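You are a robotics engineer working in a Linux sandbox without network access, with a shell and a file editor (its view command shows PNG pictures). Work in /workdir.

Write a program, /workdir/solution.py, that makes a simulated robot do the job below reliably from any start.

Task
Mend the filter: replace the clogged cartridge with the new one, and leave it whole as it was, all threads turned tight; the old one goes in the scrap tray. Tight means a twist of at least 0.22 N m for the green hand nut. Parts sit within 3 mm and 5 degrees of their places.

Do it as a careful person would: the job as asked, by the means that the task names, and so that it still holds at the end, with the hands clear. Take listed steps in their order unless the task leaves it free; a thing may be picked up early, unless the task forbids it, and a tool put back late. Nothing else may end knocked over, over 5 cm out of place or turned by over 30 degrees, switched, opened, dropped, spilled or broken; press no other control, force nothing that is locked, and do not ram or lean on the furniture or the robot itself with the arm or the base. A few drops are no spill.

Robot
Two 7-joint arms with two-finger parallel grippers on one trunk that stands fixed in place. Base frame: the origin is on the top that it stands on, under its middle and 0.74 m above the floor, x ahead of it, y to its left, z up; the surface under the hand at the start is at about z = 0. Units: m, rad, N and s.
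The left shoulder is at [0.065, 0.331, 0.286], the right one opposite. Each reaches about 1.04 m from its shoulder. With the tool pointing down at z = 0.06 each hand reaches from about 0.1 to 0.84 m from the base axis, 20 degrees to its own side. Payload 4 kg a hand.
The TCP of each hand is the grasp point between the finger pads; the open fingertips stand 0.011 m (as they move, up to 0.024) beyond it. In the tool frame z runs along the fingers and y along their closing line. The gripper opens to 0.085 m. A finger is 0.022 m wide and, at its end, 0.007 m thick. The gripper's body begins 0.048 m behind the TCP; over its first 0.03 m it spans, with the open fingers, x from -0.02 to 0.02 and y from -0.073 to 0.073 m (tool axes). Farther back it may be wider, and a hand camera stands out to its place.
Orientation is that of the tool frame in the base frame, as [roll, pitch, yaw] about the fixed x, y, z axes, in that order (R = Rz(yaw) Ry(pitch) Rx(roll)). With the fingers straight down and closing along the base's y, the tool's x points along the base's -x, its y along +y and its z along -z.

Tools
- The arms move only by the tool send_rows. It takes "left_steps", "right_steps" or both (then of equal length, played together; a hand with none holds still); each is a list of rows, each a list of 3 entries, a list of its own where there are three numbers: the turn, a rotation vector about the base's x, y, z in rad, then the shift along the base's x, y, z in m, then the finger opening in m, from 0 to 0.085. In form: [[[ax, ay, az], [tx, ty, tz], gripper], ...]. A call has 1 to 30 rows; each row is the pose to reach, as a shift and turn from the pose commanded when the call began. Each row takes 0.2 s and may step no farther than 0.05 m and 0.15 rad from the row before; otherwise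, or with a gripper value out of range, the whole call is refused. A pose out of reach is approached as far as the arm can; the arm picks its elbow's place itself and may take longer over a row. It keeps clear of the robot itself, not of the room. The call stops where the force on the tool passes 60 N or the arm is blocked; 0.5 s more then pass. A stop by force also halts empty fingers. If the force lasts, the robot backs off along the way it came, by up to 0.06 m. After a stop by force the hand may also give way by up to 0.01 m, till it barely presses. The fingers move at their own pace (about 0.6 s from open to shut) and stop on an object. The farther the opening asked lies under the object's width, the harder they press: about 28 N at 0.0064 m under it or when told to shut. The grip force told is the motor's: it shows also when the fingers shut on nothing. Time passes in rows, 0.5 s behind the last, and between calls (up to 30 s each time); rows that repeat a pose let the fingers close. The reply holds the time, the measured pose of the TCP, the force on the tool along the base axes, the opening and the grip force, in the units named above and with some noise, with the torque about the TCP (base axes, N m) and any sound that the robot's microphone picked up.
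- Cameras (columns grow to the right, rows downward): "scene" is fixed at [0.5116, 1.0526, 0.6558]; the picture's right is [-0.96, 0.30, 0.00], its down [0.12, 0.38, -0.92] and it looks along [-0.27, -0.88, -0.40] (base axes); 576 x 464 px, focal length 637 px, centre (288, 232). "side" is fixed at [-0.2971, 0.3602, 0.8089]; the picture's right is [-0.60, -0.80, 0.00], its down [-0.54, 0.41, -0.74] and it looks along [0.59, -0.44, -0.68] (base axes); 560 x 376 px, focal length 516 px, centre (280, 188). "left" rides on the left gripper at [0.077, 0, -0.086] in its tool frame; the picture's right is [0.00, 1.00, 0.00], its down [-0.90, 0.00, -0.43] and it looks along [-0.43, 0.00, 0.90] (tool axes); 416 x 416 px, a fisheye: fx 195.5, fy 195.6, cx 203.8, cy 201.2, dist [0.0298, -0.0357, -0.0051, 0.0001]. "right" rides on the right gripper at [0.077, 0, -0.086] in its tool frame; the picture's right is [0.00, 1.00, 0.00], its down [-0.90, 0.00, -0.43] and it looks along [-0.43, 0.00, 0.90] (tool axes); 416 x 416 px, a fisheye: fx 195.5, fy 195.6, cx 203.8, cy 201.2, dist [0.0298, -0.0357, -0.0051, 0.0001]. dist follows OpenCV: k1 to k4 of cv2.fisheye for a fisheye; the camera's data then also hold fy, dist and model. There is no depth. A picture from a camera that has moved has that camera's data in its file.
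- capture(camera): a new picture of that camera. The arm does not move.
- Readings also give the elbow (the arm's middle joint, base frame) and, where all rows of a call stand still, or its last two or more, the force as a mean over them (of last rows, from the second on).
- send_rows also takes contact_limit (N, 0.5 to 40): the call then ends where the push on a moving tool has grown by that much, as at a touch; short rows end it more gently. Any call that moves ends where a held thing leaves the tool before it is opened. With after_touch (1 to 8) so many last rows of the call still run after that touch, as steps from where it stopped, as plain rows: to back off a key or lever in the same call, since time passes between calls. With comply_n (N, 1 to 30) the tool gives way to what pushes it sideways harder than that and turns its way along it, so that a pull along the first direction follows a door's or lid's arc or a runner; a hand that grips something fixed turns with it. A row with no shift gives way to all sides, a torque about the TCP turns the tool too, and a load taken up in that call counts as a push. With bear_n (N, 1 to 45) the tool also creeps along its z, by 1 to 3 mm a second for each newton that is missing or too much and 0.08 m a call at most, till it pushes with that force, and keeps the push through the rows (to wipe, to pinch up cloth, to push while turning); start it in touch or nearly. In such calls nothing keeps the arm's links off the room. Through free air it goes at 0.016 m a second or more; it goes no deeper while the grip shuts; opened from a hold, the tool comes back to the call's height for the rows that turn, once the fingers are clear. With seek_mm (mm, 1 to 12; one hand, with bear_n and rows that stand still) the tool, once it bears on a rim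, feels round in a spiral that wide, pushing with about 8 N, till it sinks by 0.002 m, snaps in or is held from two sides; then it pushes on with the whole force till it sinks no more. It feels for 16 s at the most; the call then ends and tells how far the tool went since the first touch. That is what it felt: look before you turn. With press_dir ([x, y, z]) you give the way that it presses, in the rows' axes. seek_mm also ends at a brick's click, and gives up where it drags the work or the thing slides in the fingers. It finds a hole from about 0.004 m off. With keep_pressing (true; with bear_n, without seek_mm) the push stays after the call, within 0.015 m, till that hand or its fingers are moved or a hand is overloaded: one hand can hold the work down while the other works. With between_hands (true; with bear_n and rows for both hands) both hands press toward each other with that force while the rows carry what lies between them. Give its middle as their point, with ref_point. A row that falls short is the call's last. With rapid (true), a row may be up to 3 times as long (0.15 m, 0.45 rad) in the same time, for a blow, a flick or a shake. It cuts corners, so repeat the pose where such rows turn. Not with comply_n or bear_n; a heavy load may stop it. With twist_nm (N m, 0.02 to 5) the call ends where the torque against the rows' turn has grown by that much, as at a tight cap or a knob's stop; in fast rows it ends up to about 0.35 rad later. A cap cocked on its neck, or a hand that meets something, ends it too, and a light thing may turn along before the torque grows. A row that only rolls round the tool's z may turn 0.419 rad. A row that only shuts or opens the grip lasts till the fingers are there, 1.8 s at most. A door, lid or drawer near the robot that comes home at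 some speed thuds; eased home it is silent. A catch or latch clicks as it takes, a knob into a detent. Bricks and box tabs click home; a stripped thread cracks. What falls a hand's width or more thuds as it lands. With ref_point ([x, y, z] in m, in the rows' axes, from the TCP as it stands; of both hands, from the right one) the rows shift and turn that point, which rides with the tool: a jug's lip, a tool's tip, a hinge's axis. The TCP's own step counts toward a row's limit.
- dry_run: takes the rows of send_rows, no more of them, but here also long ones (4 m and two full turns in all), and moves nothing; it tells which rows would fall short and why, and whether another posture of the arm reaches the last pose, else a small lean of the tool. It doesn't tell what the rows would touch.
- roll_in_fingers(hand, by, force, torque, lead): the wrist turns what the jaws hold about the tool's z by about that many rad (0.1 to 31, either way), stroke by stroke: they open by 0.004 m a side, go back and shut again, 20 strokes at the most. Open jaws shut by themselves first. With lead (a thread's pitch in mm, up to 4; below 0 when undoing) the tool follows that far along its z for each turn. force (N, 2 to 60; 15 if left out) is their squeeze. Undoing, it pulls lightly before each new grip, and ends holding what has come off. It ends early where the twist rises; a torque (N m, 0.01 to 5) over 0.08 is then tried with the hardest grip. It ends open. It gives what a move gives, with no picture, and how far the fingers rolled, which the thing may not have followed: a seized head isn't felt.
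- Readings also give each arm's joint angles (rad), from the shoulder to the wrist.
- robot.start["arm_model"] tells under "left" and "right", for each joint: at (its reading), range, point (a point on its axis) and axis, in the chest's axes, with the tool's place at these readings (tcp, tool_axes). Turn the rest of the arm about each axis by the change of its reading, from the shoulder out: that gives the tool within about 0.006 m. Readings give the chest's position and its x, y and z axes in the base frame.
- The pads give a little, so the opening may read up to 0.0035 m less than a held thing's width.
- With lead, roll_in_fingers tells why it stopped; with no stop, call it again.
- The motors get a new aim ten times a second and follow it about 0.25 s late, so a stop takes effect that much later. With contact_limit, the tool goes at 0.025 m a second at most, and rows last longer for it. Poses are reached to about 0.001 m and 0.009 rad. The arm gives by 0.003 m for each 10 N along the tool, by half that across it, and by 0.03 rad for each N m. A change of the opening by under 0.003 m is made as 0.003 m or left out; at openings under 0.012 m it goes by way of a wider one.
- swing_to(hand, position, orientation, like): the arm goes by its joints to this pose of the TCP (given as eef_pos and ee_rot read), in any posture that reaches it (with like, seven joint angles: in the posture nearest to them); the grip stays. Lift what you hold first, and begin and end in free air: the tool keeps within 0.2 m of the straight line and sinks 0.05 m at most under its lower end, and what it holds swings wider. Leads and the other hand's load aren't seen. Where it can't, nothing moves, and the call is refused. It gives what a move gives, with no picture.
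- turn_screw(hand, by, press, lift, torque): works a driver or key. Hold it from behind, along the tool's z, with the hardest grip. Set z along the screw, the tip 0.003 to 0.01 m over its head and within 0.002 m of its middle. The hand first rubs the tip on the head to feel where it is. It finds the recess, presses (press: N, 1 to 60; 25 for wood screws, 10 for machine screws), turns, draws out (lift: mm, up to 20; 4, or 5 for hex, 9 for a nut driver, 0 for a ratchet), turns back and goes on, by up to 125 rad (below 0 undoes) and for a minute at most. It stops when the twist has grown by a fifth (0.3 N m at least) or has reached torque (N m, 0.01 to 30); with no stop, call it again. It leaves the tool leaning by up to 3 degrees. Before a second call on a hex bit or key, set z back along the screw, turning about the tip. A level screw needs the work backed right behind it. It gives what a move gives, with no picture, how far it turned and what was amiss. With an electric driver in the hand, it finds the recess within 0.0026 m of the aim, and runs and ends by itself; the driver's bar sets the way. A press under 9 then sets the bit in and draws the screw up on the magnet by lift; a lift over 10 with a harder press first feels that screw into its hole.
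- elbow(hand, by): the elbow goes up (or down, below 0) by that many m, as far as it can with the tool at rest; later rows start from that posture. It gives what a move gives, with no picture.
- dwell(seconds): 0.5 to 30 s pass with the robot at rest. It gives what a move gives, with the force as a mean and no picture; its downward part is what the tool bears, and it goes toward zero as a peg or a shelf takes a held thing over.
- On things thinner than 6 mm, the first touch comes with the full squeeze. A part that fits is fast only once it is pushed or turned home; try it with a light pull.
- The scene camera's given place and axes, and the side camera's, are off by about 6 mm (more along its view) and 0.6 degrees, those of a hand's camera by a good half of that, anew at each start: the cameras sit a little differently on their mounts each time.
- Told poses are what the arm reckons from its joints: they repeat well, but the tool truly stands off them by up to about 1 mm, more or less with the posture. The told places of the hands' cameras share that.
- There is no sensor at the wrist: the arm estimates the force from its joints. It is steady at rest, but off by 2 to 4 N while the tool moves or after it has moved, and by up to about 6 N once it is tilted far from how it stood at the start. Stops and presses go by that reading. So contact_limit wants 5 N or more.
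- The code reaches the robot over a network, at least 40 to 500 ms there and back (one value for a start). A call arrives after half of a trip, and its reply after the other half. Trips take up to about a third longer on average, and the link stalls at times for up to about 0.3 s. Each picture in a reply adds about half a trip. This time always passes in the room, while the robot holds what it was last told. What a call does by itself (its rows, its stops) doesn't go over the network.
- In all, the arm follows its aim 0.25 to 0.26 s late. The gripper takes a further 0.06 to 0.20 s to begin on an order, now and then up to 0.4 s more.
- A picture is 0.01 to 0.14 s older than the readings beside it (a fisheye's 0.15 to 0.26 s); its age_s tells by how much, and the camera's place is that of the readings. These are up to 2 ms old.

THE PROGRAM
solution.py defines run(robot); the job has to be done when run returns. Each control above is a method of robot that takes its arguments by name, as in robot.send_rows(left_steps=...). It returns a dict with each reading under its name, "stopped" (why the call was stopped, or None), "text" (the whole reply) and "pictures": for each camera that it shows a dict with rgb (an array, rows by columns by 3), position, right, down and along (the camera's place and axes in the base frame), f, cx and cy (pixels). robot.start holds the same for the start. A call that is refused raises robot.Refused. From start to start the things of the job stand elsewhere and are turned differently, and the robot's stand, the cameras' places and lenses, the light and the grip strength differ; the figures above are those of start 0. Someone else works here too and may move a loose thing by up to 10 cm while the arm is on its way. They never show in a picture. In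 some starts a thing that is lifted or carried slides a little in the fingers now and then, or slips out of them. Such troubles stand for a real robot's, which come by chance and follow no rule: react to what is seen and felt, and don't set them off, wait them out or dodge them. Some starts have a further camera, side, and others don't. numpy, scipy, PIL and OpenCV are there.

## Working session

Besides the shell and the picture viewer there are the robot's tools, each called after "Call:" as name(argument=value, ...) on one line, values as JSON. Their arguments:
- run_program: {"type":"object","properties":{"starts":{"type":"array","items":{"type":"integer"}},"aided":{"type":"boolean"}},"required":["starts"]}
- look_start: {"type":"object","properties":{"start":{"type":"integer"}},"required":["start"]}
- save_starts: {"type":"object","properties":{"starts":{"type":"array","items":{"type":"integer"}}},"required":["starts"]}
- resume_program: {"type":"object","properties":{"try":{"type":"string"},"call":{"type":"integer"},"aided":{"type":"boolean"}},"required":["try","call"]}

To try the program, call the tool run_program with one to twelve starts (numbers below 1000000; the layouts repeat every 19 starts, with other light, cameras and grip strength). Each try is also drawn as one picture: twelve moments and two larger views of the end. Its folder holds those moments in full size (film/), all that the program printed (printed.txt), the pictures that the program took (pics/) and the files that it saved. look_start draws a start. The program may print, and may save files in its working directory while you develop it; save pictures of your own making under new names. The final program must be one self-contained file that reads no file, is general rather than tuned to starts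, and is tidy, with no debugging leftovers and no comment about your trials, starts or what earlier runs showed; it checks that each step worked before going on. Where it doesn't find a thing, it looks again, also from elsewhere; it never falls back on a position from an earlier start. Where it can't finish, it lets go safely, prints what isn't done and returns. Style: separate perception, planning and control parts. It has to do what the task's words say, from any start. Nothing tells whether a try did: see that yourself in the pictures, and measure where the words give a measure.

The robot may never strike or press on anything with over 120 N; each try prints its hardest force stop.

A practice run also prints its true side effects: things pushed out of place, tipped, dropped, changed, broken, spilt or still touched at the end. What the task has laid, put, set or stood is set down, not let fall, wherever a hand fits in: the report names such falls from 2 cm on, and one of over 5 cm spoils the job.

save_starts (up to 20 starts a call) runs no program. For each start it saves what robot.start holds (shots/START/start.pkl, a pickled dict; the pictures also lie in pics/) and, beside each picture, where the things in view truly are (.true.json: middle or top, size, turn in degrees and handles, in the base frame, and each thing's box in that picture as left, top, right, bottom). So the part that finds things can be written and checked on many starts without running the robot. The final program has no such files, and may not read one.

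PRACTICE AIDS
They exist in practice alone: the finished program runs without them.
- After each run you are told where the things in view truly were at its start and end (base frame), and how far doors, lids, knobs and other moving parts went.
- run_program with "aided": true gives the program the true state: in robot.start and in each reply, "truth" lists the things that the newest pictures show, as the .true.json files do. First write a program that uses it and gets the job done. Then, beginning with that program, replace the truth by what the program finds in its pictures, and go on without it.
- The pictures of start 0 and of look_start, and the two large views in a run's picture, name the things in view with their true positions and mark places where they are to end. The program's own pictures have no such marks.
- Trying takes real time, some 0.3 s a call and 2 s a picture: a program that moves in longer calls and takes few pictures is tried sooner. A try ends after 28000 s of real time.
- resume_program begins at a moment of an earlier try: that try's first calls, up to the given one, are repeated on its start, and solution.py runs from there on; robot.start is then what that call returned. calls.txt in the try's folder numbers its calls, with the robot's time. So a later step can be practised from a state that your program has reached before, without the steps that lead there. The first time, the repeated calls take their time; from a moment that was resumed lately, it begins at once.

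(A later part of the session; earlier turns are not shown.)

View /workdir/v/a.png

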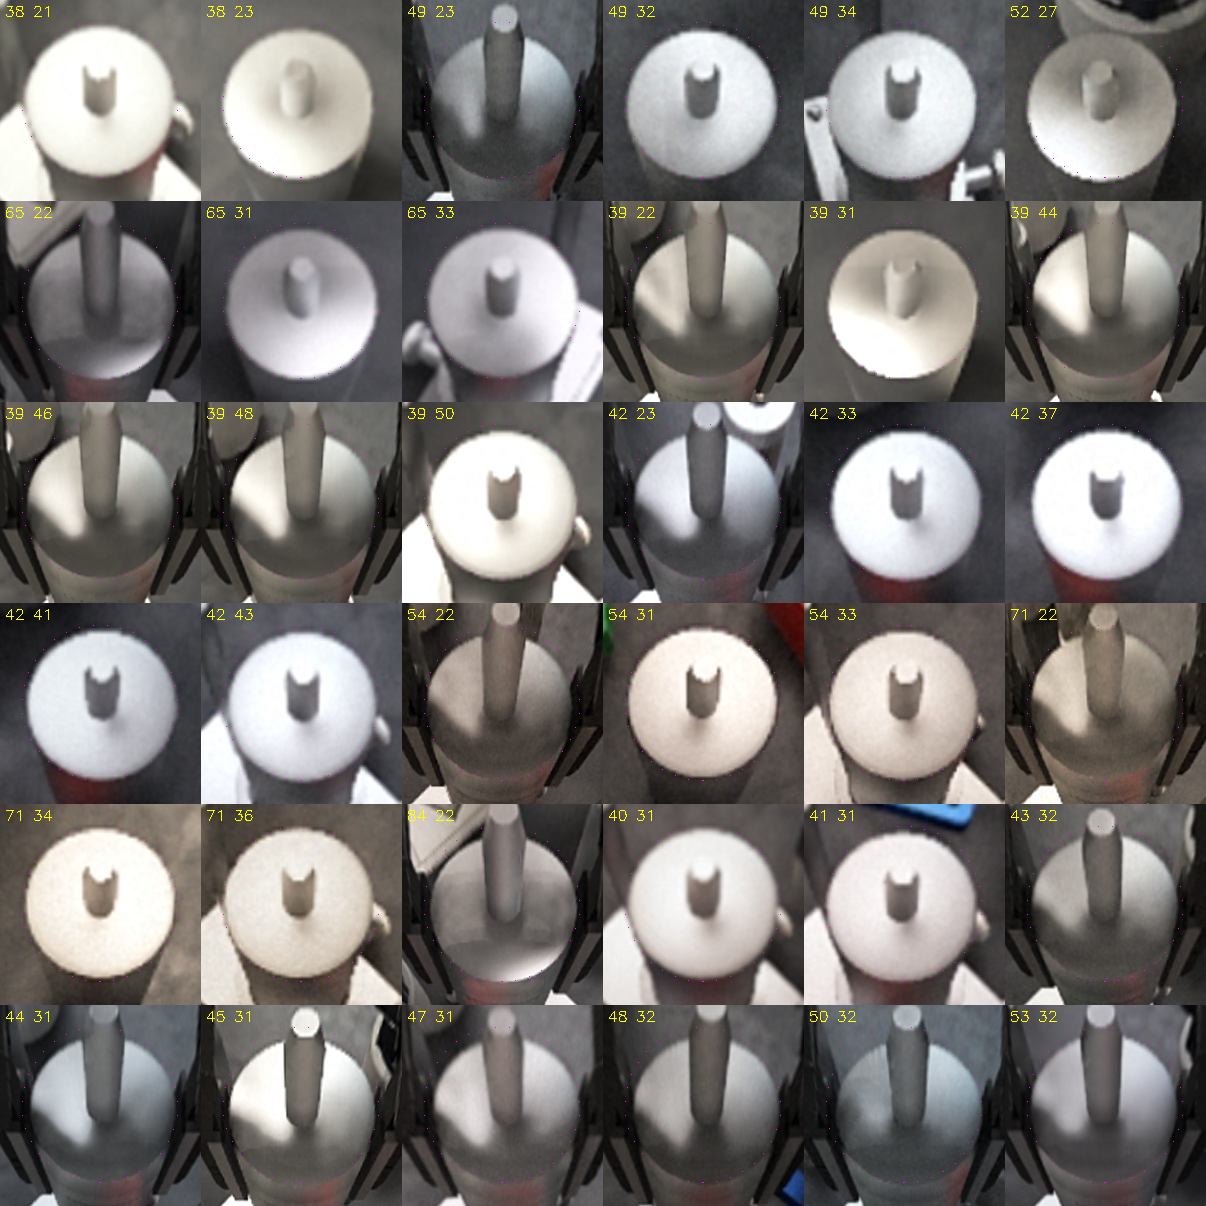

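```bash
cd /workdir && wc -l src/*.py && cat src/a_head.py src/b_shapes.py
```

```text
   50 src/a_head.py
  102 src/b_shapes.py
  302 src/c_perception.py
  312 src/d_planning.py
  120 src/e_control.py
  435 src/f_job.py
 1321 total
"""Mend the filter: open it, scrap the clogged cartridge, fit the new one, close it.

The file has five parts: the shapes of the things, perception, planning, control, and the job.
Lengths are in metres and angles in radians, in the robot's base frame unless said otherwise.
"""
import itertools
import math
from contextlib import suppress
from dataclasses import dataclass, replace
from functools import cache

import cv2
import numpy as np
from scipy import ndimage
from scipy.optimize import least_squares
from scipy.spatial.transform import Rotation

UP = np.array([0.0, 0.0, 1.0])


class Trouble(Exception):
    """A step cannot be finished."""


class Unreachable(Trouble):
    """No hand gets to a place; nothing has happened."""


def wrap(angle, period=2 * math.pi):
    return (angle + period / 2) % period - period / 2


def level(angle):
    """The horizontal unit vector with this heading."""
    return np.array([math.cos(angle), math.sin(angle), 0.0])


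def heading_of(vector):
    return math.atan2(vector[1], vector[0])


def at_height(point, z):
    return np.array([point[0], point[1], z])


def apart(a, b):
    """The horizontal distance between two points."""
    return math.hypot(a[0] - b[0], a[1] - b[1])


# ---------------------------------------------------------------------------------------------
# The things of the job
# ---------------------------------------------------------------------------------------------

@dataclass(frozen=True)
class Shape:
    radius: float          # half its outer width
    height: float          # of its body
    width: float           # finger gap when it is held
    grip: float            # TCP over its foot when it is held upright
    seat: float            # height of its foot when it is fitted
    entry: float           # height of the first thing that its foot has to pass on the way there
    pin: float = 0.0       # how far a pin stands out of its top
    length: float = 0.0    # 0 for round things


NUT = Shape(radius=0.0176, height=0.026, width=0.0304, grip=0.026, seat=0.152, entry=0.169)
YOKE = Shape(radius=0.013, height=0.012, width=0.026, grip=0.0255, seat=0.140, entry=0.169,
             length=0.140)
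BELL = Shape(radius=0.028, height=0.100, width=0.0545, grip=0.085, seat=0.040, entry=0.136,
             pin=0.021)
CARTRIDGE = Shape(radius=0.0205, height=0.096, width=0.040, grip=0.083, seat=0.040, entry=0.085)

LOBE = math.pi / 3         # from one lobe of a nut to the next
CAP_RADIUS = 0.007         # the pale disc on top of a nut
BORE_RADIUS = 0.006        # the hole through a cartridge
PIN_RADIUS = 0.005
STUD_SPACING = 0.112
STUD_TOP = 0.169
PLATE_TOP = 0.005          # the filter's base plate
NUT_TOP = NUT.seat + NUT.height
THREAD_PITCH = 0.00125
THREAD_LENGTH = 0.008
TRAY_SIDE, TRAY_RIM, TRAY_FLOOR = 0.135, 0.035, 0.004

UPRIGHT, LYING, UPSIDE_DOWN = 0.0, math.pi / 2, math.pi


@dataclass(eq=False)
class Part:
    """A loose part and how it rests. The heading is that of the yoke's length, of a nut's lobe, or
    of a lying part's top end; the pitch is the angle of its axis from the vertical."""
    name: str
    shape: Shape
    colour: str
    centre: np.ndarray
    heading: float = 0.0
    pitch: float = UPRIGHT
    stud: int = None       # the one that a nut belongs on
    lost: bool = False     # then its centre only tells where to begin looking

    @property
    def axis(self):
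        return level(self.heading) * math.sin(self.pitch) + UP * math.cos(self.pitch)

    @property
    def half_height(self):
        return self.shape.width / 2 if self.pitch == LYING else self.shape.height / 2

    @property
    def foot(self):
        return self.centre[2] - self.half_height

    @property
    def top(self):
        pin = self.shape.pin if self.pitch == UPRIGHT else 0.0
        return self.centre[2] + self.half_height + pin

    def resting(self, place, heading=None, pitch=UPRIGHT):
        """This part with its foot at the given place."""
        part = replace(self, heading=self.heading if heading is None else heading, pitch=pitch)
        part.centre = np.asarray(place, float) + UP * part.half_height
        return part

    def become(self, other):
        self.centre, self.heading, self.pitch, self.lost = other.centre, other.heading, other.pitch, False

    def lose(self, near):
        self.centre, self.lost = at_height(near, self.centre[2]), True

    def spheres(self):
        """Rows of x, y, z and radius that roughly fill it."""
        shape = self.shape
        if shape.length:
            line, half = level(self.heading), shape.length / 2 - shape.radius
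        else:
            line, half = self.axis, max(0.0, shape.height / 2 - 0.6 * shape.radius)
        steps = np.linspace(-half, half, 1 + 2 * math.ceil(half / 0.015))
        return np.c_[self.centre + steps[:, None] * line, np.full(len(steps), shape.radius)]


@dataclass
class Tray:
    centre: np.ndarray
    heading: float

    def holds(self, point, margin=0.0):
        offset = at_height(point - self.centre, 0.0)
        sides = [abs(offset @ level(self.heading + turn)) for turn in (0, math.pi / 2)]
        return max(sides) < TRAY_SIDE / 2 - margin
```

```bash
cd /workdir && cat src/c_perception.py
```

```text
# ---------------------------------------------------------------------------------------------
# Perception
# ---------------------------------------------------------------------------------------------

class View:
    """A picture of a hand camera, as channels that are high on things of one colour."""

    def __init__(self, picture, mount):
        self.picture = picture
        self.set_mount(mount)
        rgb = picture["rgb"].astype(np.float32)
        plain = rgb[(rgb.mean(2) > 40) & (rgb.mean(2) < 220)]
        if len(plain):
            rgb /= np.median(plain / plain.mean(1, keepdims=True), axis=0)
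        red, green, blue = rgb.transpose(2, 0, 1)
        grey = rgb.mean(2)
        self.channels = {
            "light": np.log(grey + 20),
            "pale": np.log(red + 60),
            "green": np.minimum(green - red, 2 * (green - blue)) / (grey + 30),
            "blue": np.minimum(blue - red, 4 * (blue - green) + 20) / (grey + 30),
            "red": (red - np.maximum(green, blue)) / (grey + 30),
            "brown": np.minimum(red - blue, 2 * (green - blue)) / (grey + 30),
        }

    def set_mount(self, mount):
        """Correct the camera's told place by a shift and a turn, both in its own axes."""
        axes = np.stack([self.picture[key] for key in ("right", "down", "along")], axis=1)
        self.eye = np.asarray(self.picture["position"], float) + axes @ mount[:3]
        self.axes = axes @ Rotation.from_rotvec(mount[3:]).as_matrix()

    def project(self, points):
        lens = self.picture
        x, y, z = np.moveaxis((points - self.eye) @ self.axes, -1, 0)
        off = np.hypot(x, y) + 1e-9
        angle = np.arctan2(off, z)
        bent = angle * np.polyval([*lens["dist"][::-1], 1.0], angle ** 2)
        scale = np.where(angle < 1.03, bent, 9.0) / off
        return np.stack([lens["cx"] + lens["f"] * scale * x, lens["cy"] + lens["fy"] * scale * y], -1)

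    def sample(self, channel, points):
        """The channel where these points show; NaN outside the picture."""
        u, v = np.moveaxis(self.project(points), -1, 0)
        return ndimage.map_coordinates(self.channels[channel], [v, u], order=1, cval=np.nan)

    def clear_of_fingers(self, points):
        _, down, along = np.moveaxis((points - self.eye) @ self.axes, -1, 0)
        return down < 0.12 * along

    def pixel_at(self, point):
        return np.linalg.norm(point - self.eye) / self.picture["f"]


@dataclass
class Outline:
    """A level contour across which a channel falls, along the normals. With a depth, it is the
    top of a prism whose sides have the same colour."""
    points: np.ndarray
    normals: np.ndarray
    channel: str
    depth: float = 0.0

    def turned(self, angle):
        turn = Rotation.from_rotvec(UP * angle).as_matrix()
        return replace(self, points=self.points @ turn.T, normals=self.normals @ turn.T)

    def __add__(self, other):
        return replace(self, points=np.r_[self.points, other.points],
                       normals=np.r_[self.normals, other.normals])


def circle(radius, channel, count=36, hole=False, depth=0.0):
    normals = np.array([level(a) for a in np.linspace(0, 2 * math.pi, count, endpoint=False)])
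    return Outline(radius * normals, -normals if hole else normals, channel, depth)


def rectangle(length, width, channel, depth=0.0):
    points, normals = [], []
    for turn, (ahead, across, count) in enumerate([(length, width, 6), (width, length, 10)] * 2):
        normal, side = level(turn * math.pi / 2), level((turn + 1) * math.pi / 2)
        for step in np.linspace(-1, 1, count) * (across / 2 - 0.006):
            points.append(normal * ahead / 2 + side * step)
            normals.append(normal)
    return Outline(np.array(points), np.array(normals), channel, depth)


def grid_about(centre, count, cell):
    steps = np.arange(-count, count + 1) * cell
    x, y = np.meshgrid(steps, steps, indexing="ij")
    return np.stack([x, y, 0 * x], -1) + centre


def match(views, outline, centre, half, band, headings=(0.0,), least=0.45):
    """Where, within half of the centre and at its height, the views show the outline to within
    the band: a list of (share of the outline that shows, place, heading), best first."""
    cell = band / 2.5
    count = math.ceil(half / cell)
    pad = math.ceil((np.linalg.norm(outline.points, axis=1).max() + band) / cell) + 1
    size = 2 * count + 1
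    shares = np.zeros((len(views), len(headings), size, size), np.float32)
    for view, share in zip(views, shares):
        plans = np.array([view.sample(outline.channel, grid_about(centre - UP * drop, count + pad, cell))
                          for drop in {0.0, outline.depth}])

        def shifted(offset):
            i, j = np.round(offset[:2] / cell).astype(int) + pad
            return plans[:, i:i + size, j:j + size]

        for heading, total in zip(headings, share):
            turned = outline.turned(heading)
            for point, normal in zip(turned.points, turned.normals):
                fall = np.nan_to_num(shifted(point - band * normal) - shifted(point + band * normal))
                total += np.clip(fall.max(0) / 0.2, -1, 1) / len(turned.points)
    shares = np.sort(shares, axis=0)[-2:].mean(0)
    shares = ndimage.gaussian_filter(shares, (0, 1, 1), mode="nearest")
    best, grid = shares.max(0), grid_about(centre, count, cell)
    tops = (best == ndimage.maximum_filter(best, 2 * round(0.015 / cell) + 1)) & (best > least)
    found = [(float(best[i, j]), grid[i, j], headings[shares[:, i, j].argmax()])
             for i, j in np.argwhere(tops)]
    return sorted(found, key=lambda entry: -entry[0])


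def fit_outline(view, outline, centre, heading, reach):
    """Slide the outline onto the picture's edges, to a fraction of a pixel.
    Gives its place and heading, or None where the edges don't bear it out."""
    centre, pixel, swell = centre.copy(), view.pixel_at(centre), 0.0
    for span in (reach, 0.6 * reach, 0.6 * reach):
        turned = outline.turned(heading)
        facing = np.sum(turned.normals * (view.eye - centre - turned.points), axis=1) > 0
        points = centre + turned.points - np.outer(facing, UP * outline.depth)
        offsets = np.linspace(-span, span, 41) + swell
        profiles = view.sample(outline.channel, points[:, None] + offsets[:, None] * turned.normals[:, None])
        falls = np.nan_to_num(-ndimage.gaussian_filter1d(profiles, 14 * pixel / span, axis=1, order=1,
                                                         mode="nearest"))
        steepest = falls.max(1)
        weights = np.clip(falls - 0.6 * steepest[:, None], 0, None) + 1e-12
        edges = weights @ offsets / weights.sum(1)
        sharpness = np.clip(steepest * 20 * pixel / span / 0.04, 0, 1)
        system = np.c_[turned.normals[:, :2], np.cross(turned.points, turned.normals)[:, 2],
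                       np.ones(len(edges))]
        trust = sharpness
        for _ in range(8):
            change = np.linalg.lstsq(system * trust[:, None], edges * trust, rcond=1e-6)[0]
            misfit = (edges - system @ change) / pixel
            trust = sharpness / np.hypot(1, misfit / 0.4)
        centre[:2] += change[:2]
        heading, swell = heading + change[2], change[3]
    agreeing = np.mean((abs(misfit) < 0.7) & (sharpness > 0.5))
    log("      fit", outline.channel, "agree %.2f swell %.1f px %.2f" % (agreeing, swell * 1000, pixel * 1000))  # dbg
    return (centre, heading) if agreeing > 0.5 and abs(swell) < 0.001 + 0.8 * pixel else None


def top_outline(part):
    """The outline by which the top of an upright part is measured."""
    shape = part.shape
    if shape is NUT:
        return circle(CAP_RADIUS, "pale")
    if shape is YOKE:
        return rectangle(shape.length, 2 * shape.radius, "blue", depth=shape.height)
    if shape is BELL:
        return circle(shape.radius, "light", 48)
    return circle(BORE_RADIUS, "light", hole=True)


def colour_agrees(view, part):
    """Tell the two cartridges apart, and a nut from any other pale spot."""
    ring = part.centre + circle(0.0115, part.colour).points
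    if part.shape is NUT:
        return np.mean(view.sample("green", ring + UP * part.half_height) > 0.03) > 0.6
    if part.shape is CARTRIDGE:
        body = ring + np.linspace(-0.02, 0.04, 5)[:, None, None] * part.axis
        return (np.median(view.sample("brown", body)) > 0.11) == (part.colour == "brown")
    return True


def lobe_heading(view, nut):
    """The direction of one of a nut's six lobes."""
    ring = circle(NUT.radius, "green", 72)
    green = np.nan_to_num(view.sample("green", nut.centre + 0.01 * UP + ring.points))
    return np.angle(green @ (ring.normals[:, 0] + 1j * ring.normals[:, 1]) ** 6) / 6


def measure(view, part, half=0.015):
    """The upright part as this view shows it, close to where it is thought to be, or None."""
    outline = top_outline(part)
    headings = [part.heading + turn for turn in ((-0.2, -0.1, 0, 0.1, 0.2) if part.shape.length else (0,))]
    top = part.centre + UP * part.half_height
    for share, place, heading in match([view], outline, top, half, 0.0035, headings)[:2]:
        log("      match", part.name, round(share, 2), (place * 1000).round(1))  # dbg
        fitted = fit_outline(view, outline, place, heading, 0.004)
        if fitted:
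            seen = part.resting(at_height(fitted[0], part.foot), fitted[1])
            if part.shape is NUT:
                seen.heading = lobe_heading(view, seen)
            if colour_agrees(view, seen):
                return seen
    return None


def find_studs(view):
    """The tops of two nuts that stand on a blue yoke, or None."""
    knob = circle(NUT.radius, "green", 24)
    knobs = [place for _, place, _ in match([view], knob, at_height(view.eye, NUT_TOP - 0.008), 0.3, 0.007)]
    for first, second in itertools.combinations(knobs, 2):
        line = at_height(first, NUT.seat) + np.linspace(0.25, 0.75, 15)[:, None] * (second - first)
        if abs(apart(first, second) - STUD_SPACING) < 0.015 and np.mean(view.sample("blue", line) > 0.15) > 0.3:
            return np.array(sorted([at_height(first, NUT_TOP), at_height(second, NUT_TOP)], key=lambda p: p[1]))
    return None


def calibrate(views, studs):
    """From views of both nuts, find how the camera sits on the hand and where the studs are.
    Gives (mount, studs), or None where the views don't agree."""
    sightings = []
    for view, (index, stud) in itertools.product(views, enumerate(studs)):
        nut = measure(view, Part("nut", NUT, "green", stud - UP * NUT.height / 2), 0.016)
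        if nut:
            sightings.append((view, index, view.project(at_height(nut.centre, NUT_TOP))))
    if len(sightings) < 8:
        return None

    def places(values):
        return np.c_[values[6:].reshape(2, 2), [NUT_TOP, NUT_TOP]]

    def misfits(values):
        for view in views:
            view.set_mount(values[:6])
        tops = places(values)
        pixels = np.concatenate([view.project(tops[index]) - pixel for view, index, pixel in sightings])
        return np.r_[pixels / 0.4, values[:3] / 0.006, values[3:6] / 0.01,
                     (apart(*tops) - STUD_SPACING) / 0.0003]

    best = least_squares(misfits, np.r_[np.zeros(6), studs[:, :2].ravel()], x_scale=0.001, loss="soft_l1").x
    return (best[:6], places(best)) if np.median(abs(misfits(best))) < 1.0 else None


def find_tray(views, near, half):
    outline = rectangle(TRAY_SIDE, TRAY_SIDE, "red", depth=TRAY_RIM)
    found = match(views, outline, at_height(near, TRAY_RIM), half, 0.012, np.radians(range(0, 90, 6)), 0.5)
    return Tray(at_height(found[0][1], 0.0), found[0][2]) if found else None


class TableMap:
    """The bench seen from above, in cells.
    foreign: how far each cell lies inside a large bright thing, or inside what no view shows.
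    room: how far each cell lies inside the bare table that is all round the filter."""

    CELL = 0.005

    def __init__(self, views, centre):
        self.grid = grid_about(at_height(centre, 0.0), 130, self.CELL)
        distance = np.linalg.norm(self.grid - at_height(centre, 0.0), axis=-1)
        plans = np.array([np.where(view.clear_of_fingers(self.grid), view.sample("light", self.grid), np.nan)
                          for view in views])
        plans -= np.nanpercentile(plans[:, distance < 0.25], 25, axis=1)[:, None, None]
        shown = ~np.isnan(plans)
        bright = [self.large_hulls((plan > 0.85) & (distance > 0.11)) for plan in plans] & shown
        hidden = bright.sum(0) >= 0.55 * shown.sum(0)
        self.foreign = self.depth(hidden & (self.depth(self.depth(hidden) < 0.06) < 0.1))

        ahead, aside = (self.slope(plans, order) for order in ((1, 0), (0, 1)))
        crosswise = (ahead > 0.02) & (ahead > 3 * aside)
        brinks = ndimage.uniform_filter1d(crosswise.astype(float), round(0.5 / self.CELL), axis=1) > 0.4
        steep = (np.hypot(ahead, aside) > 0.04) | brinks
        edges, _ = ndimage.label(steep | hidden, np.ones((3, 3)))
        room = self.depth((edges == 0) | (np.bincount(edges.ravel())[edges] < 20))
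        patches, _ = ndimage.label(room > 0.02)
        near = np.isin(patches, patches[(distance < 0.17) & (patches > 0)])
        self.room = np.where(self.depth(~near) < 0.02, room, 0.0)

    @staticmethod
    def slope(plans, order):
        slopes = [abs(ndimage.gaussian_filter(plan, 1.0, order, truncate=2)) for plan in plans]
        return np.ma.median(np.ma.masked_invalid(slopes), axis=0).filled(1.0)

    def depth(self, mask):
        return ndimage.distance_transform_edt(mask) * self.CELL

    def large_hulls(self, mask):
        hulls = np.zeros(mask.shape, np.uint8)
        for blob in cv2.findContours(mask.astype(np.uint8), cv2.RETR_EXTERNAL, cv2.CHAIN_APPROX_SIMPLE)[0]:
            if cv2.contourArea(blob) * self.CELL ** 2 > 0.004:
                cv2.fillConvexPoly(hulls, cv2.convexHull(blob), 1)
        return hulls > 0

    def rule_out(self, place, radius):
        self.room = np.clip(np.linalg.norm(self.grid - at_height(place, 0.0), axis=-1) - radius, 0.0, self.room)

    def room_at(self, points):
        cells = np.round((points[..., :2] - self.grid[0, 0, :2]) / self.CELL).astype(int)
        return self.room[tuple(np.moveaxis(np.clip(cells, 0, len(self.room) - 1), -1, 0))]


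def guesses(views, part, near, half):
    """Where the views suggest that the part rests, likeliest first."""
    headings = np.radians(range(0, 180, 6)) if part.shape.length else (0.0,)
    top = at_height(near, part.shape.height)
    outline = top_outline(part)
    if part.shape is CARTRIDGE:
        outline = circle(CARTRIDGE.radius, "light", 54) + outline
    found = match(views, outline, top, half, 0.005, headings, 0.6)
    return [part.resting(at_height(place, 0.0), heading) for _, place, heading in found]
```

```bash
cd /workdir && cat src/d_planning.py
```

```text
# ---------------------------------------------------------------------------------------------
# Planning
# ---------------------------------------------------------------------------------------------

SIDES = {"left": 1, "right": -1}
WIDEST = 0.085             # finger opening
CAMERA_OFFSET = 0.077      # of a hand's camera from the tool's axis
CAMERA_BEHIND = 0.086      # the TCP
WRIST_BEHIND = 0.31        # of the wrist from the TCP
UPPER_ARM, FOREARM = 0.4208, 0.3143
ROLL_RANGE = 2.6           # of the yaw, to either side of the neutral one
CARRY_HEIGHT = 0.2         # of the lowest point of hand and load on their way
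AMPLE = 0.03               # clearance beyond which more is no better


def shoulder(side):
    return np.array([0.06, 0.33 * SIDES[side], 0.286])


def neutral_yaw(side, point):
    """The yaw at which the last joint is in the middle of its range."""
    return heading_of(point - shoulder(side)) + math.pi


@dataclass(frozen=True)
class Pose:
    """A pose of the TCP. The fingers close at right angles to the yaw, the back of the hand
    leans toward the yaw, and the camera stands on the other side. The yaw is not wrapped."""
    position: np.ndarray
    yaw: float
    lean: float = 0.0

    @classmethod
    def of(cls, side, position, yaw, lean=0.0):
        neutral = neutral_yaw(side, position)
        return cls(position, neutral + wrap(yaw - neutral), lean)

    @property
    def axes(self):
        (cos, sin, _), (ahead, up, _) = level(self.yaw), level(self.lean)
        return np.array([[-cos * ahead, -sin, -cos * up], [-sin * ahead, cos, -sin * up], [up, 0.0, -ahead]])

    def shifted(self, offset):
        return replace(self, position=self.position + offset)

    def at(self, z):
        return replace(self, position=at_height(self.position, z))

    def place(self, spheres):
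        """Spheres that are given in the tool's axes, in the base frame."""
        return np.c_[self.position + spheres[:, :3] @ self.axes.T, spheres[:, 3]]


def path(poses, step, turn):
    """Poses from the first (left out) through the others, at most a step and a turn apart."""
    filled = []
    for a, b in zip(poses, poses[1:]):
        count = math.ceil(max(np.linalg.norm(b.position - a.position) / step,
                              math.hypot(b.yaw - a.yaw, b.lean - a.lean) / turn, 1))
        filled += [Pose(a.position + t * (b.position - a.position), a.yaw + t * (b.yaw - a.yaw),
                        a.lean + t * (b.lean - a.lean)) for t in np.arange(1, count + 1) / count]
    return filled


def within_reach(side, pose):
    span = np.linalg.norm(pose.position - WRIST_BEHIND * pose.axes[:, 2] - shoulder(side))
    return 0.24 < span < 0.69 and abs(pose.yaw - neutral_yaw(side, pose.position)) < ROLL_RANGE


def elbow_out(side, pose):
    """How far the upper arm leans back out of the robot's width, where there may be a wall."""
    wrist = pose.position - WRIST_BEHIND * pose.axes[:, 2] - shoulder(side)
    span = np.linalg.norm(wrist)
    bend = math.acos(min(1.0, (UPPER_ARM ** 2 + span ** 2 - FOREARM ** 2) / (2 * UPPER_ARM * span)))
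    back = max(0.0, UPPER_ARM * math.sin(bend - math.acos(wrist[2] / span)))
    return -back * SIDES[side] * math.sin(heading_of(wrist))


def finger_reach(opening):
    """How far the fingertips stand beyond the TCP."""
    return 0.024 - 0.013 * (opening / WIDEST) ** 2.5


@cache
def hand_spheres(opening):
    """Rows of x, y, z and radius, in the tool's axes, that roughly fill the hand."""
    spheres = [(0, 0, -0.068, 0.02), (0, 0, -0.11, 0.042), (0, 0, -0.15, 0.042), (-0.03, 0, -0.095, 0.03),
               (0.055, 0, -0.1, 0.028), (0.08, 0, -0.1, 0.028)]
    spheres += [(0, 0, -behind, 0.048) for behind in (0.19, 0.23, 0.27, WRIST_BEHIND)]
    for sign in (1, -1):
        finger = sign * (opening / 2 + 0.004)
        spheres += [(x, finger, finger_reach(opening) - behind, 0.006)
                    for x in (-0.005, 0.005) for behind in (0.006, 0.018)]
        spheres += [(0, finger + sign * 0.008, -behind, 0.02) for behind in (0.035, 0.055, 0.075)]
        spheres += [(0, finger, -0.012, 0.013), (0.06, sign * 0.025, -0.145, 0.028)]
    return np.array(spheres)


def lowest(spheres):
    return np.min(spheres[:, 2] - spheres[:, 3])


def opening_for(part):
    return part.shape.width + 0.02


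def hover_over(part, grasp):
    """The pose from which a part is measured before it is taken."""
    camera = grasp.axes[2] @ [CAMERA_OFFSET, 0.0, -CAMERA_BEHIND]
    return grasp.at(max(part.top + 0.13 - camera, grasp.position[2] + 0.06))


@dataclass
class Hold:
    """How a part sits in the hand, and how it is to be put down. A part that has toppled is put
    down a quarter turn nearer to upright."""
    part: Part
    offset: np.ndarray     # of its centre, in the tool's axes
    spheres: np.ndarray    # in the tool's axes
    twist: float           # its heading less the hand's yaw
    lean: float            # of the hand when it is put down
    pitch: float           # of the part when it is put down

    @classmethod
    def of(cls, part, grasp):
        spheres = part.spheres()
        spheres[:, :3] = (spheres[:, :3] - grasp.position) @ grasp.axes
        offset = (part.centre - grasp.position) @ grasp.axes
        if part.pitch == UPRIGHT:
            return cls(part, offset, spheres, math.pi * round((part.heading - grasp.yaw) / math.pi),
                       grasp.lean, UPRIGHT)
        return cls(part, offset, spheres, 0.0 if grasp.lean > 0 else math.pi,
                   grasp.lean - math.copysign(math.pi / 2, grasp.lean), part.pitch - LYING)

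    def putting(self, side, place, yaw):
        """The hand's pose that sets the part's foot on the place, and the part as it then rests."""
        rest = self.part.resting(place, yaw + self.twist, self.pitch)
        position = rest.centre - Pose(place, yaw, self.lean).axes @ self.offset
        return Pose.of(side, position, yaw, self.lean), rest


def grasp_of(side, part, yaw, lean):
    """The pose in which the fingers close on the part, with their tips clear of what it rests on."""
    shape = part.shape
    if part.pitch == UPRIGHT:
        point = at_height(part.centre, part.foot + shape.grip)
    else:
        point = part.centre + part.axis * max(0.0, shape.height / 2 - 0.026)
    grasp = Pose.of(side, point, yaw, lean)
    tips = point[2] - finger_reach(shape.width) * math.cos(lean) - 0.011 * abs(math.sin(lean))
    return grasp.shifted(-grasp.axes[:, 2] * max(0.0, part.foot + 0.002 - tips) / math.cos(lean))


@dataclass
class Option:
    cost: float
    side: str
    pose: Pose
    rest: Part = None      # the part as it rests once it is put down from this pose


class Bench:
    """What stands where, and the poses and ways that keep clear of it. Obstacles are upright
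    cylinders: rows of x, y, radius and top."""

    def __init__(self, studs, table, tray):
        self.studs, self.table, self.tray = studs, table, tray
        both = np.mean(list(studs.values()), axis=0)
        self.centre, self.heading = at_height(both.mean(0), 0.0), heading_of(both[1] - both[0])
        self.parts = []
        self.fixed = np.r_[self.robot_stand(), self.filter_base(), self.foreign_things()]

    @staticmethod
    def robot_stand():
        columns = [(*shoulder(side)[:2], 0.05, 0.45) for side in SIDES]
        plate = [(x, 0, 0.028, 0.105) for x in np.arange(-0.09, 0.07, 0.03)]
        mast = [(x, 0, 0.02, 0.2 - 5 * x) for x in np.arange(-0.1, 0.01, 0.02)]
        return np.array([(0, 0, 0.055, 0.07), *columns, *plate, *mast])

    def filter_base(self):
        rows = [(0, 0, 0.037, 0.05), (0, 0, BORE_RADIUS, 0.075)]
        for sign in (1, -1):
            rows += [(sign * STUD_SPACING / 2, 0, 0.006, STUD_TOP),
                     (0, sign * 0.045, 0.012, 0.04), (0, sign * 0.062, 0.012, 0.042)]
            rows += [(along, sign * 0.033, 0.018, PLATE_TOP) for along in np.linspace(-0.058, 0.058, 7)]
        axes = np.array([level(self.heading), level(self.heading + math.pi / 2)])
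        rows = np.array(rows)
        return np.c_[(self.centre + rows[:, :2] @ axes)[:, :2], rows[:, 2:]]

    def foreign_things(self):
        places, depths = self.table.grid[::4, ::4], self.table.foreign[::4, ::4]
        shell = (depths > 0) & (depths < 0.14)
        tops = np.where(depths > 0.04, 0.28, 2 * depths + 0.01)
        return np.c_[places[shell][:, :2], np.full(shell.sum(), 0.012), tops[shell]]

    def obstacles(self, without=None):
        rim = self.tray.centre + rectangle(TRAY_SIDE, TRAY_SIDE, "red").turned(self.tray.heading).points
        rows = [(*point[:2], 0.007, TRAY_RIM) for point in rim]
        for part in self.parts:
            if part is not without and not part.lost:
                rows += [(x, y, radius, part.foot + 2 * part.half_height) for x, y, _, radius in part.spheres()]
                rows.append((*part.centre[:2], PIN_RADIUS, part.top))
        return np.r_[self.fixed, rows]

    @staticmethod
    def clearance(spheres, obstacles):
        near = obstacles[np.all(abs(obstacles[:, :2] - spheres[:, :2].mean(0))
                                < np.ptp(spheres[:, :2], axis=0) + 0.15, axis=1)]
        aside = np.linalg.norm(spheres[:, None, :2] - near[:, :2], axis=2) - near[:, 2]
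        above = spheres[:, None, 2] - near[:, 3]
        gaps = np.hypot(np.maximum(aside, 0), np.maximum(above, 0)) - spheres[:, None, 3]
        return gaps.min(initial=1.0)

    def effort(self, side, pose, opening, obstacles):
        """How awkward a pose is; infinite where it is out of reach or touches something."""
        if not within_reach(side, pose):
            return math.inf
        hand = pose.place(hand_spheres(opening))
        gap = self.clearance(hand, obstacles)
        if gap < 0.001 or lowest(hand) < 0.0005:
            return math.inf
        return (0.05 * abs(pose.yaw - neutral_yaw(side, pose.position)) + max(0.0, 1 - gap / AMPLE)
                + 0.3 * max(0.0, 1 - self.clearance(hand[:6], obstacles) / (2 * AMPLE)))

    def seat(self, part, side):
        """The part as it is when fitted, as this arm's readings place it."""
        studs = self.studs[side]
        place = studs.mean(0) if part.stud is None else studs[part.stud]
        return part.resting(at_height(place, part.shape.seat), heading_of(studs[1] - studs[0]))

    def yaws(self, count=24):
        return self.heading + np.linspace(0, 2 * math.pi, count, endpoint=False)

    def grasps(self, part, preferred):
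        """The ways to take the part. A lean costs a second grasp later; a nut is best held by its flats."""
        if part.pitch == UPRIGHT:
            yaws = [part.heading, part.heading + math.pi] if part.shape.length else self.yaws()
            leans = (0.0, 0.3, -0.3, 0.45, -0.45, 0.6, -0.6, 0.8, -0.8) if part.foot < 0.02 else (0.0,)
            tries = itertools.product(yaws, leans)
        else:
            headings = [part.heading] if part.pitch == LYING else self.yaws(12)
            tries = [(heading + math.pi * (sign < 0), sign * lean) for heading in headings
                     for sign in (1, -1) for lean in (0.8, 1.0, 0.6)]
        obstacles, options = self.obstacles(part), []
        for (yaw, lean), side in itertools.product(tries, SIDES):
            pose = grasp_of(side, part, yaw, lean)
            extra = 0.5 * (side != preferred) + (1 + 4 * abs(lean) if lean and part.pitch == UPRIGHT else 0)
            if part.shape is NUT:
                extra += 1.5 * abs(wrap(yaw - part.heading, LOBE))
            options.append(Option(self.effort(side, pose, opening_for(part), obstacles) + extra, side, pose))
        return options

    def puts(self, hold, side, place, yaws):
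        """The ways to set the held part on a place."""
        obstacles, options = self.obstacles(hold.part), []
        for yaw in yaws:
            pose, rest = hold.putting(side, place, yaw)
            options.append(Option(self.effort(side, pose, opening_for(hold.part), obstacles), side, pose, rest))
        return options

    def spots(self, hold, side):
        """The ways to put the held part aside: on bare table, near the filter, away from the other
        things, and where the same hand can take it again straight from above."""
        part, obstacles = hold.part, self.obstacles(hold.part)

        def free_round(spheres):
            return min(self.clearance(spheres, obstacles), np.min(self.table.room_at(spheres) - spheres[:, 3]))

        def cramp(free):
            return 1.5 * max(0.0, 1 - free / (2 * AMPLE))

        ranked = []
        for place in self.table.grid[self.table.room > 0.03][::11]:
            if (0.28 < apart(place, shoulder(side)) < 0.58 and apart(place, self.centre) < 0.33
                    and place[0] > shoulder(side)[0] and not self.tray.holds(place)):
                crowding = sum(max(0.0, 1 - apart(place, other.centre) / (0.07 + max(part.shape.height, other.top)))
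                               for other in self.parts if other is not part and other.foot < 0.01)
                cost = 2 * apart(place, self.centre) + crowding
                ranked.append((cost + cramp(free_round(np.array([[*place, 0.03]]))), cost, place))
        options = []
        for _, cost, place in sorted(ranked, key=lambda entry: entry[0])[:100]:
            for option in self.puts(hold, side, place, self.yaws(8)):
                free = free_round(option.rest.spheres())
                if free > 0.008:
                    options.append(replace(option, cost=option.cost + cost + cramp(free)))
        return options

    def lookouts(self, side, point, height):
        """The ways to have the camera over a point, with the TCP at this height."""
        obstacles = self.obstacles()
        poses = [Pose.of(side, at_height(point + offset * level(yaw), height), yaw)
                 for yaw in self.yaws(12) for offset in (CAMERA_OFFSET, 0.0, 2 * CAMERA_OFFSET)]
        return [Option(self.effort(side, pose, WIDEST, obstacles)
                       + 6 * abs(apart(pose.position, point) - CAMERA_OFFSET), side, pose) for pose in poses]

    def route(self, start, goal, opening, hold=None):
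        """Up, across and down to the goal: the lowest of a few such ways that has ample clearance."""
        body = hand_spheres(opening) if hold is None else np.r_[hand_spheres(opening), hold.spheres]
        obstacles = self.obstacles(hold and hold.part)
        hang = max(pose.position[2] - lowest(pose.place(body)) for pose in path([start, start, goal], 1.0, 0.2))
        routes = []
        for rise, detour in itertools.product((0.0, 0.05, 0.1), (0.0, 0.08)):
            z = CARRY_HEIGHT + hang + rise
            first, last = (pose.at(max(z, pose.position[2])) for pose in (start, goal))
            middle = Pose((first.position + last.position) / 2 + detour * level(0.0),
                          (first.yaw + last.yaw) / 2, (first.lean + last.lean) / 2)
            across = [first, middle, last] if detour else [first, last]
            gap = min(self.clearance(pose.place(body), obstacles) for pose in path(across, 0.03, 0.3))
            routes.append((min(gap, 0.02), [*across, goal]))
            if gap >= 0.02:
                break
        return max(routes, key=lambda route: route[0])[1]
```

```bash
cd /workdir && cat src/e_control.py
```

```text
# ---------------------------------------------------------------------------------------------
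# Control
# ---------------------------------------------------------------------------------------------

LINKS = np.array([UPPER_ARM, FOREARM, WRIST_BEHIND])
PARKED = (0.05, -0.1, 0.6, 1.65)                # the first, second, fourth and sixth joints
READY = (0.45, 0.05, 1.25, math.pi - 1.3)
TOUCH = 6.0                # N that count as a touch
ROWS_PER_CALL = 20


class Arm:
    """One arm with its hand and camera."""

    def __init__(self, robot, side):
        self.robot, self.side = robot, side
        self.mount = np.zeros(6)
        self.opening = WIDEST
        self.hold = None
        self.read(robot.start)

    def read(self, reply):
        def reading(name):
            return np.array(reply[f"{self.side}_{name}"], float)

        self.position, self.elbow = reading("eef_pos"), reading("elbow")
        self.axes = Rotation.from_euler("xyz", reading("ee_rot")).as_matrix()
        self.gap = float(reading("finger_gap"))
        self.twist = reading("torque")[2]  # dbg
        yaw = math.atan2(-self.axes[0, 1], self.axes[1, 1])
        rough = neutral_yaw(self.side, self.position) - SIDES[self.side] * reading("joint angles")[6]
        self.pose = Pose(self.position, rough + wrap(yaw - rough),
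                         math.atan2(-self.axes[:, 2] @ level(yaw), -self.axes[2, 2]))
        self.stopped = reply.get("stopped")
        note_reply(self, reply)  # dbg

    def call(self, control, **arguments):
        try:
            return getattr(self.robot, control)(**arguments)
        except self.robot.Refused as refusal:
            raise Trouble(f"the {self.side} arm refused a move: {refusal}") from refusal

    def send(self, rows, **limits):
        self.read(self.call("send_rows", **{f"{self.side}_steps": rows}, **limits))
        if self.hold and not self.holds(self.hold.part):
            part, self.hold = self.hold.part, None
            part.lose(self.position)
            raise Trouble(f"the {part.name} slipped out of the fingers")

    def holds(self, part):
        return -0.005 < self.gap - part.shape.width < 0.007

    def rows(self, poses, position, axes):
        return [[Rotation.from_matrix(pose.axes @ axes.T).as_rotvec().tolist(),
                 (pose.position - position).tolist(), self.opening] for pose in poses]

    def follow(self, way, step, settle, **limits):
        """Go through the poses; False where it was stopped or fell short."""
        poses = path([self.pose, *way], step, 0.13) + [way[-1]] * settle
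        position, axes = self.position, self.axes
        for first in range(0, len(poses), ROWS_PER_CALL):
            some = poses[first:first + ROWS_PER_CALL]
            self.send(self.rows(some, position, axes), **limits)
            position, axes = some[-1].position, some[-1].axes
            if self.stopped or np.linalg.norm(self.position - position) > 0.012:
                return False
        return True

    def move(self, *way, settle=0):
        """Go through free air."""
        if not self.follow(way, 0.035, settle):
            raise Trouble(f"the {self.side} arm did not get where it was sent ({self.stopped})")

    def feel(self, goal, step=0.003, limit=TOUCH):
        """Go slowly toward the goal; True if it touched something on the way."""
        return not self.follow([goal], step, 0, contact_limit=limit)

    def reaches(self, way):
        """Whether the arm can go this way, with its elbow no farther out than need be."""
        out = max(elbow_out(self.side, pose) for pose in path(way[:1] + way, 0.03, 0.3))
        if out > max(0.04, elbow_out(self.side, self.pose.at(way[0].position[2])) + 0.005):
            return False
        rows = self.rows(path([self.pose, *way], 0.3, 1.0), self.position, self.axes)
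        text = self.call("dry_run", **{f"{self.side}_steps": rows})["text"]
        if "every row is in reach" not in text: log("    dry", text[:200])  # dbg
        return "every row is in reach" in text

    def fingers(self, opening):
        self.opening = opening
        self.send([[[0, 0, 0], [0, 0, 0], opening]] * 2)

    def roll(self, angle):
        """Turn about the vertical."""
        count = max(1, math.ceil(abs(angle) / 0.41))
        self.send([[[0, 0, angle * (row + 1) / count], [0, 0, 0], self.opening] for row in range(count)])

    def look(self):
        return View(self.call("capture", camera=self.side)["pictures"][self.side], self.mount)

    def swing(self, posture):
        """Rise, and go to a posture in which the whole arm stands in one upright plane."""
        if self.position[2] < 0.33:
            self.move(self.pose.at(0.33))
        inward, *bends = posture
        heading, slopes = -SIDES[self.side] * inward, np.cumsum(bends)
        position = shoulder(self.side) + level(heading) * (LINKS @ np.sin(slopes)) + UP * (LINKS @ np.cos(slopes))
        axes = Pose(position, heading + math.pi, math.pi - slopes[-1]).axes
        self.read(self.call("swing_to", hand=self.side, position=position.tolist(),
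                            orientation=Rotation.from_matrix(axes).as_euler("xyz").tolist(),
                            like=[inward, bends[0], 0, bends[1], 0, bends[2], 0]))
        if np.linalg.norm(self.position - position) > 0.03:
            raise Trouble(f"the {self.side} arm could not swing round ({self.stopped})")

    def mind_elbow(self):
        """Bring the elbow back over the arm if it has wandered sideways."""
        wrist = self.position - WRIST_BEHIND * self.axes[:, 2]
        sideways = level(heading_of(wrist - shoulder(self.side)) + math.pi / 2)
        if abs((self.elbow - shoulder(self.side)) @ sideways) > 0.1:
            log("    elbow", self.elbow)  # dbg
            self.read(self.call("elbow", hand=self.side, by=0.2))
```

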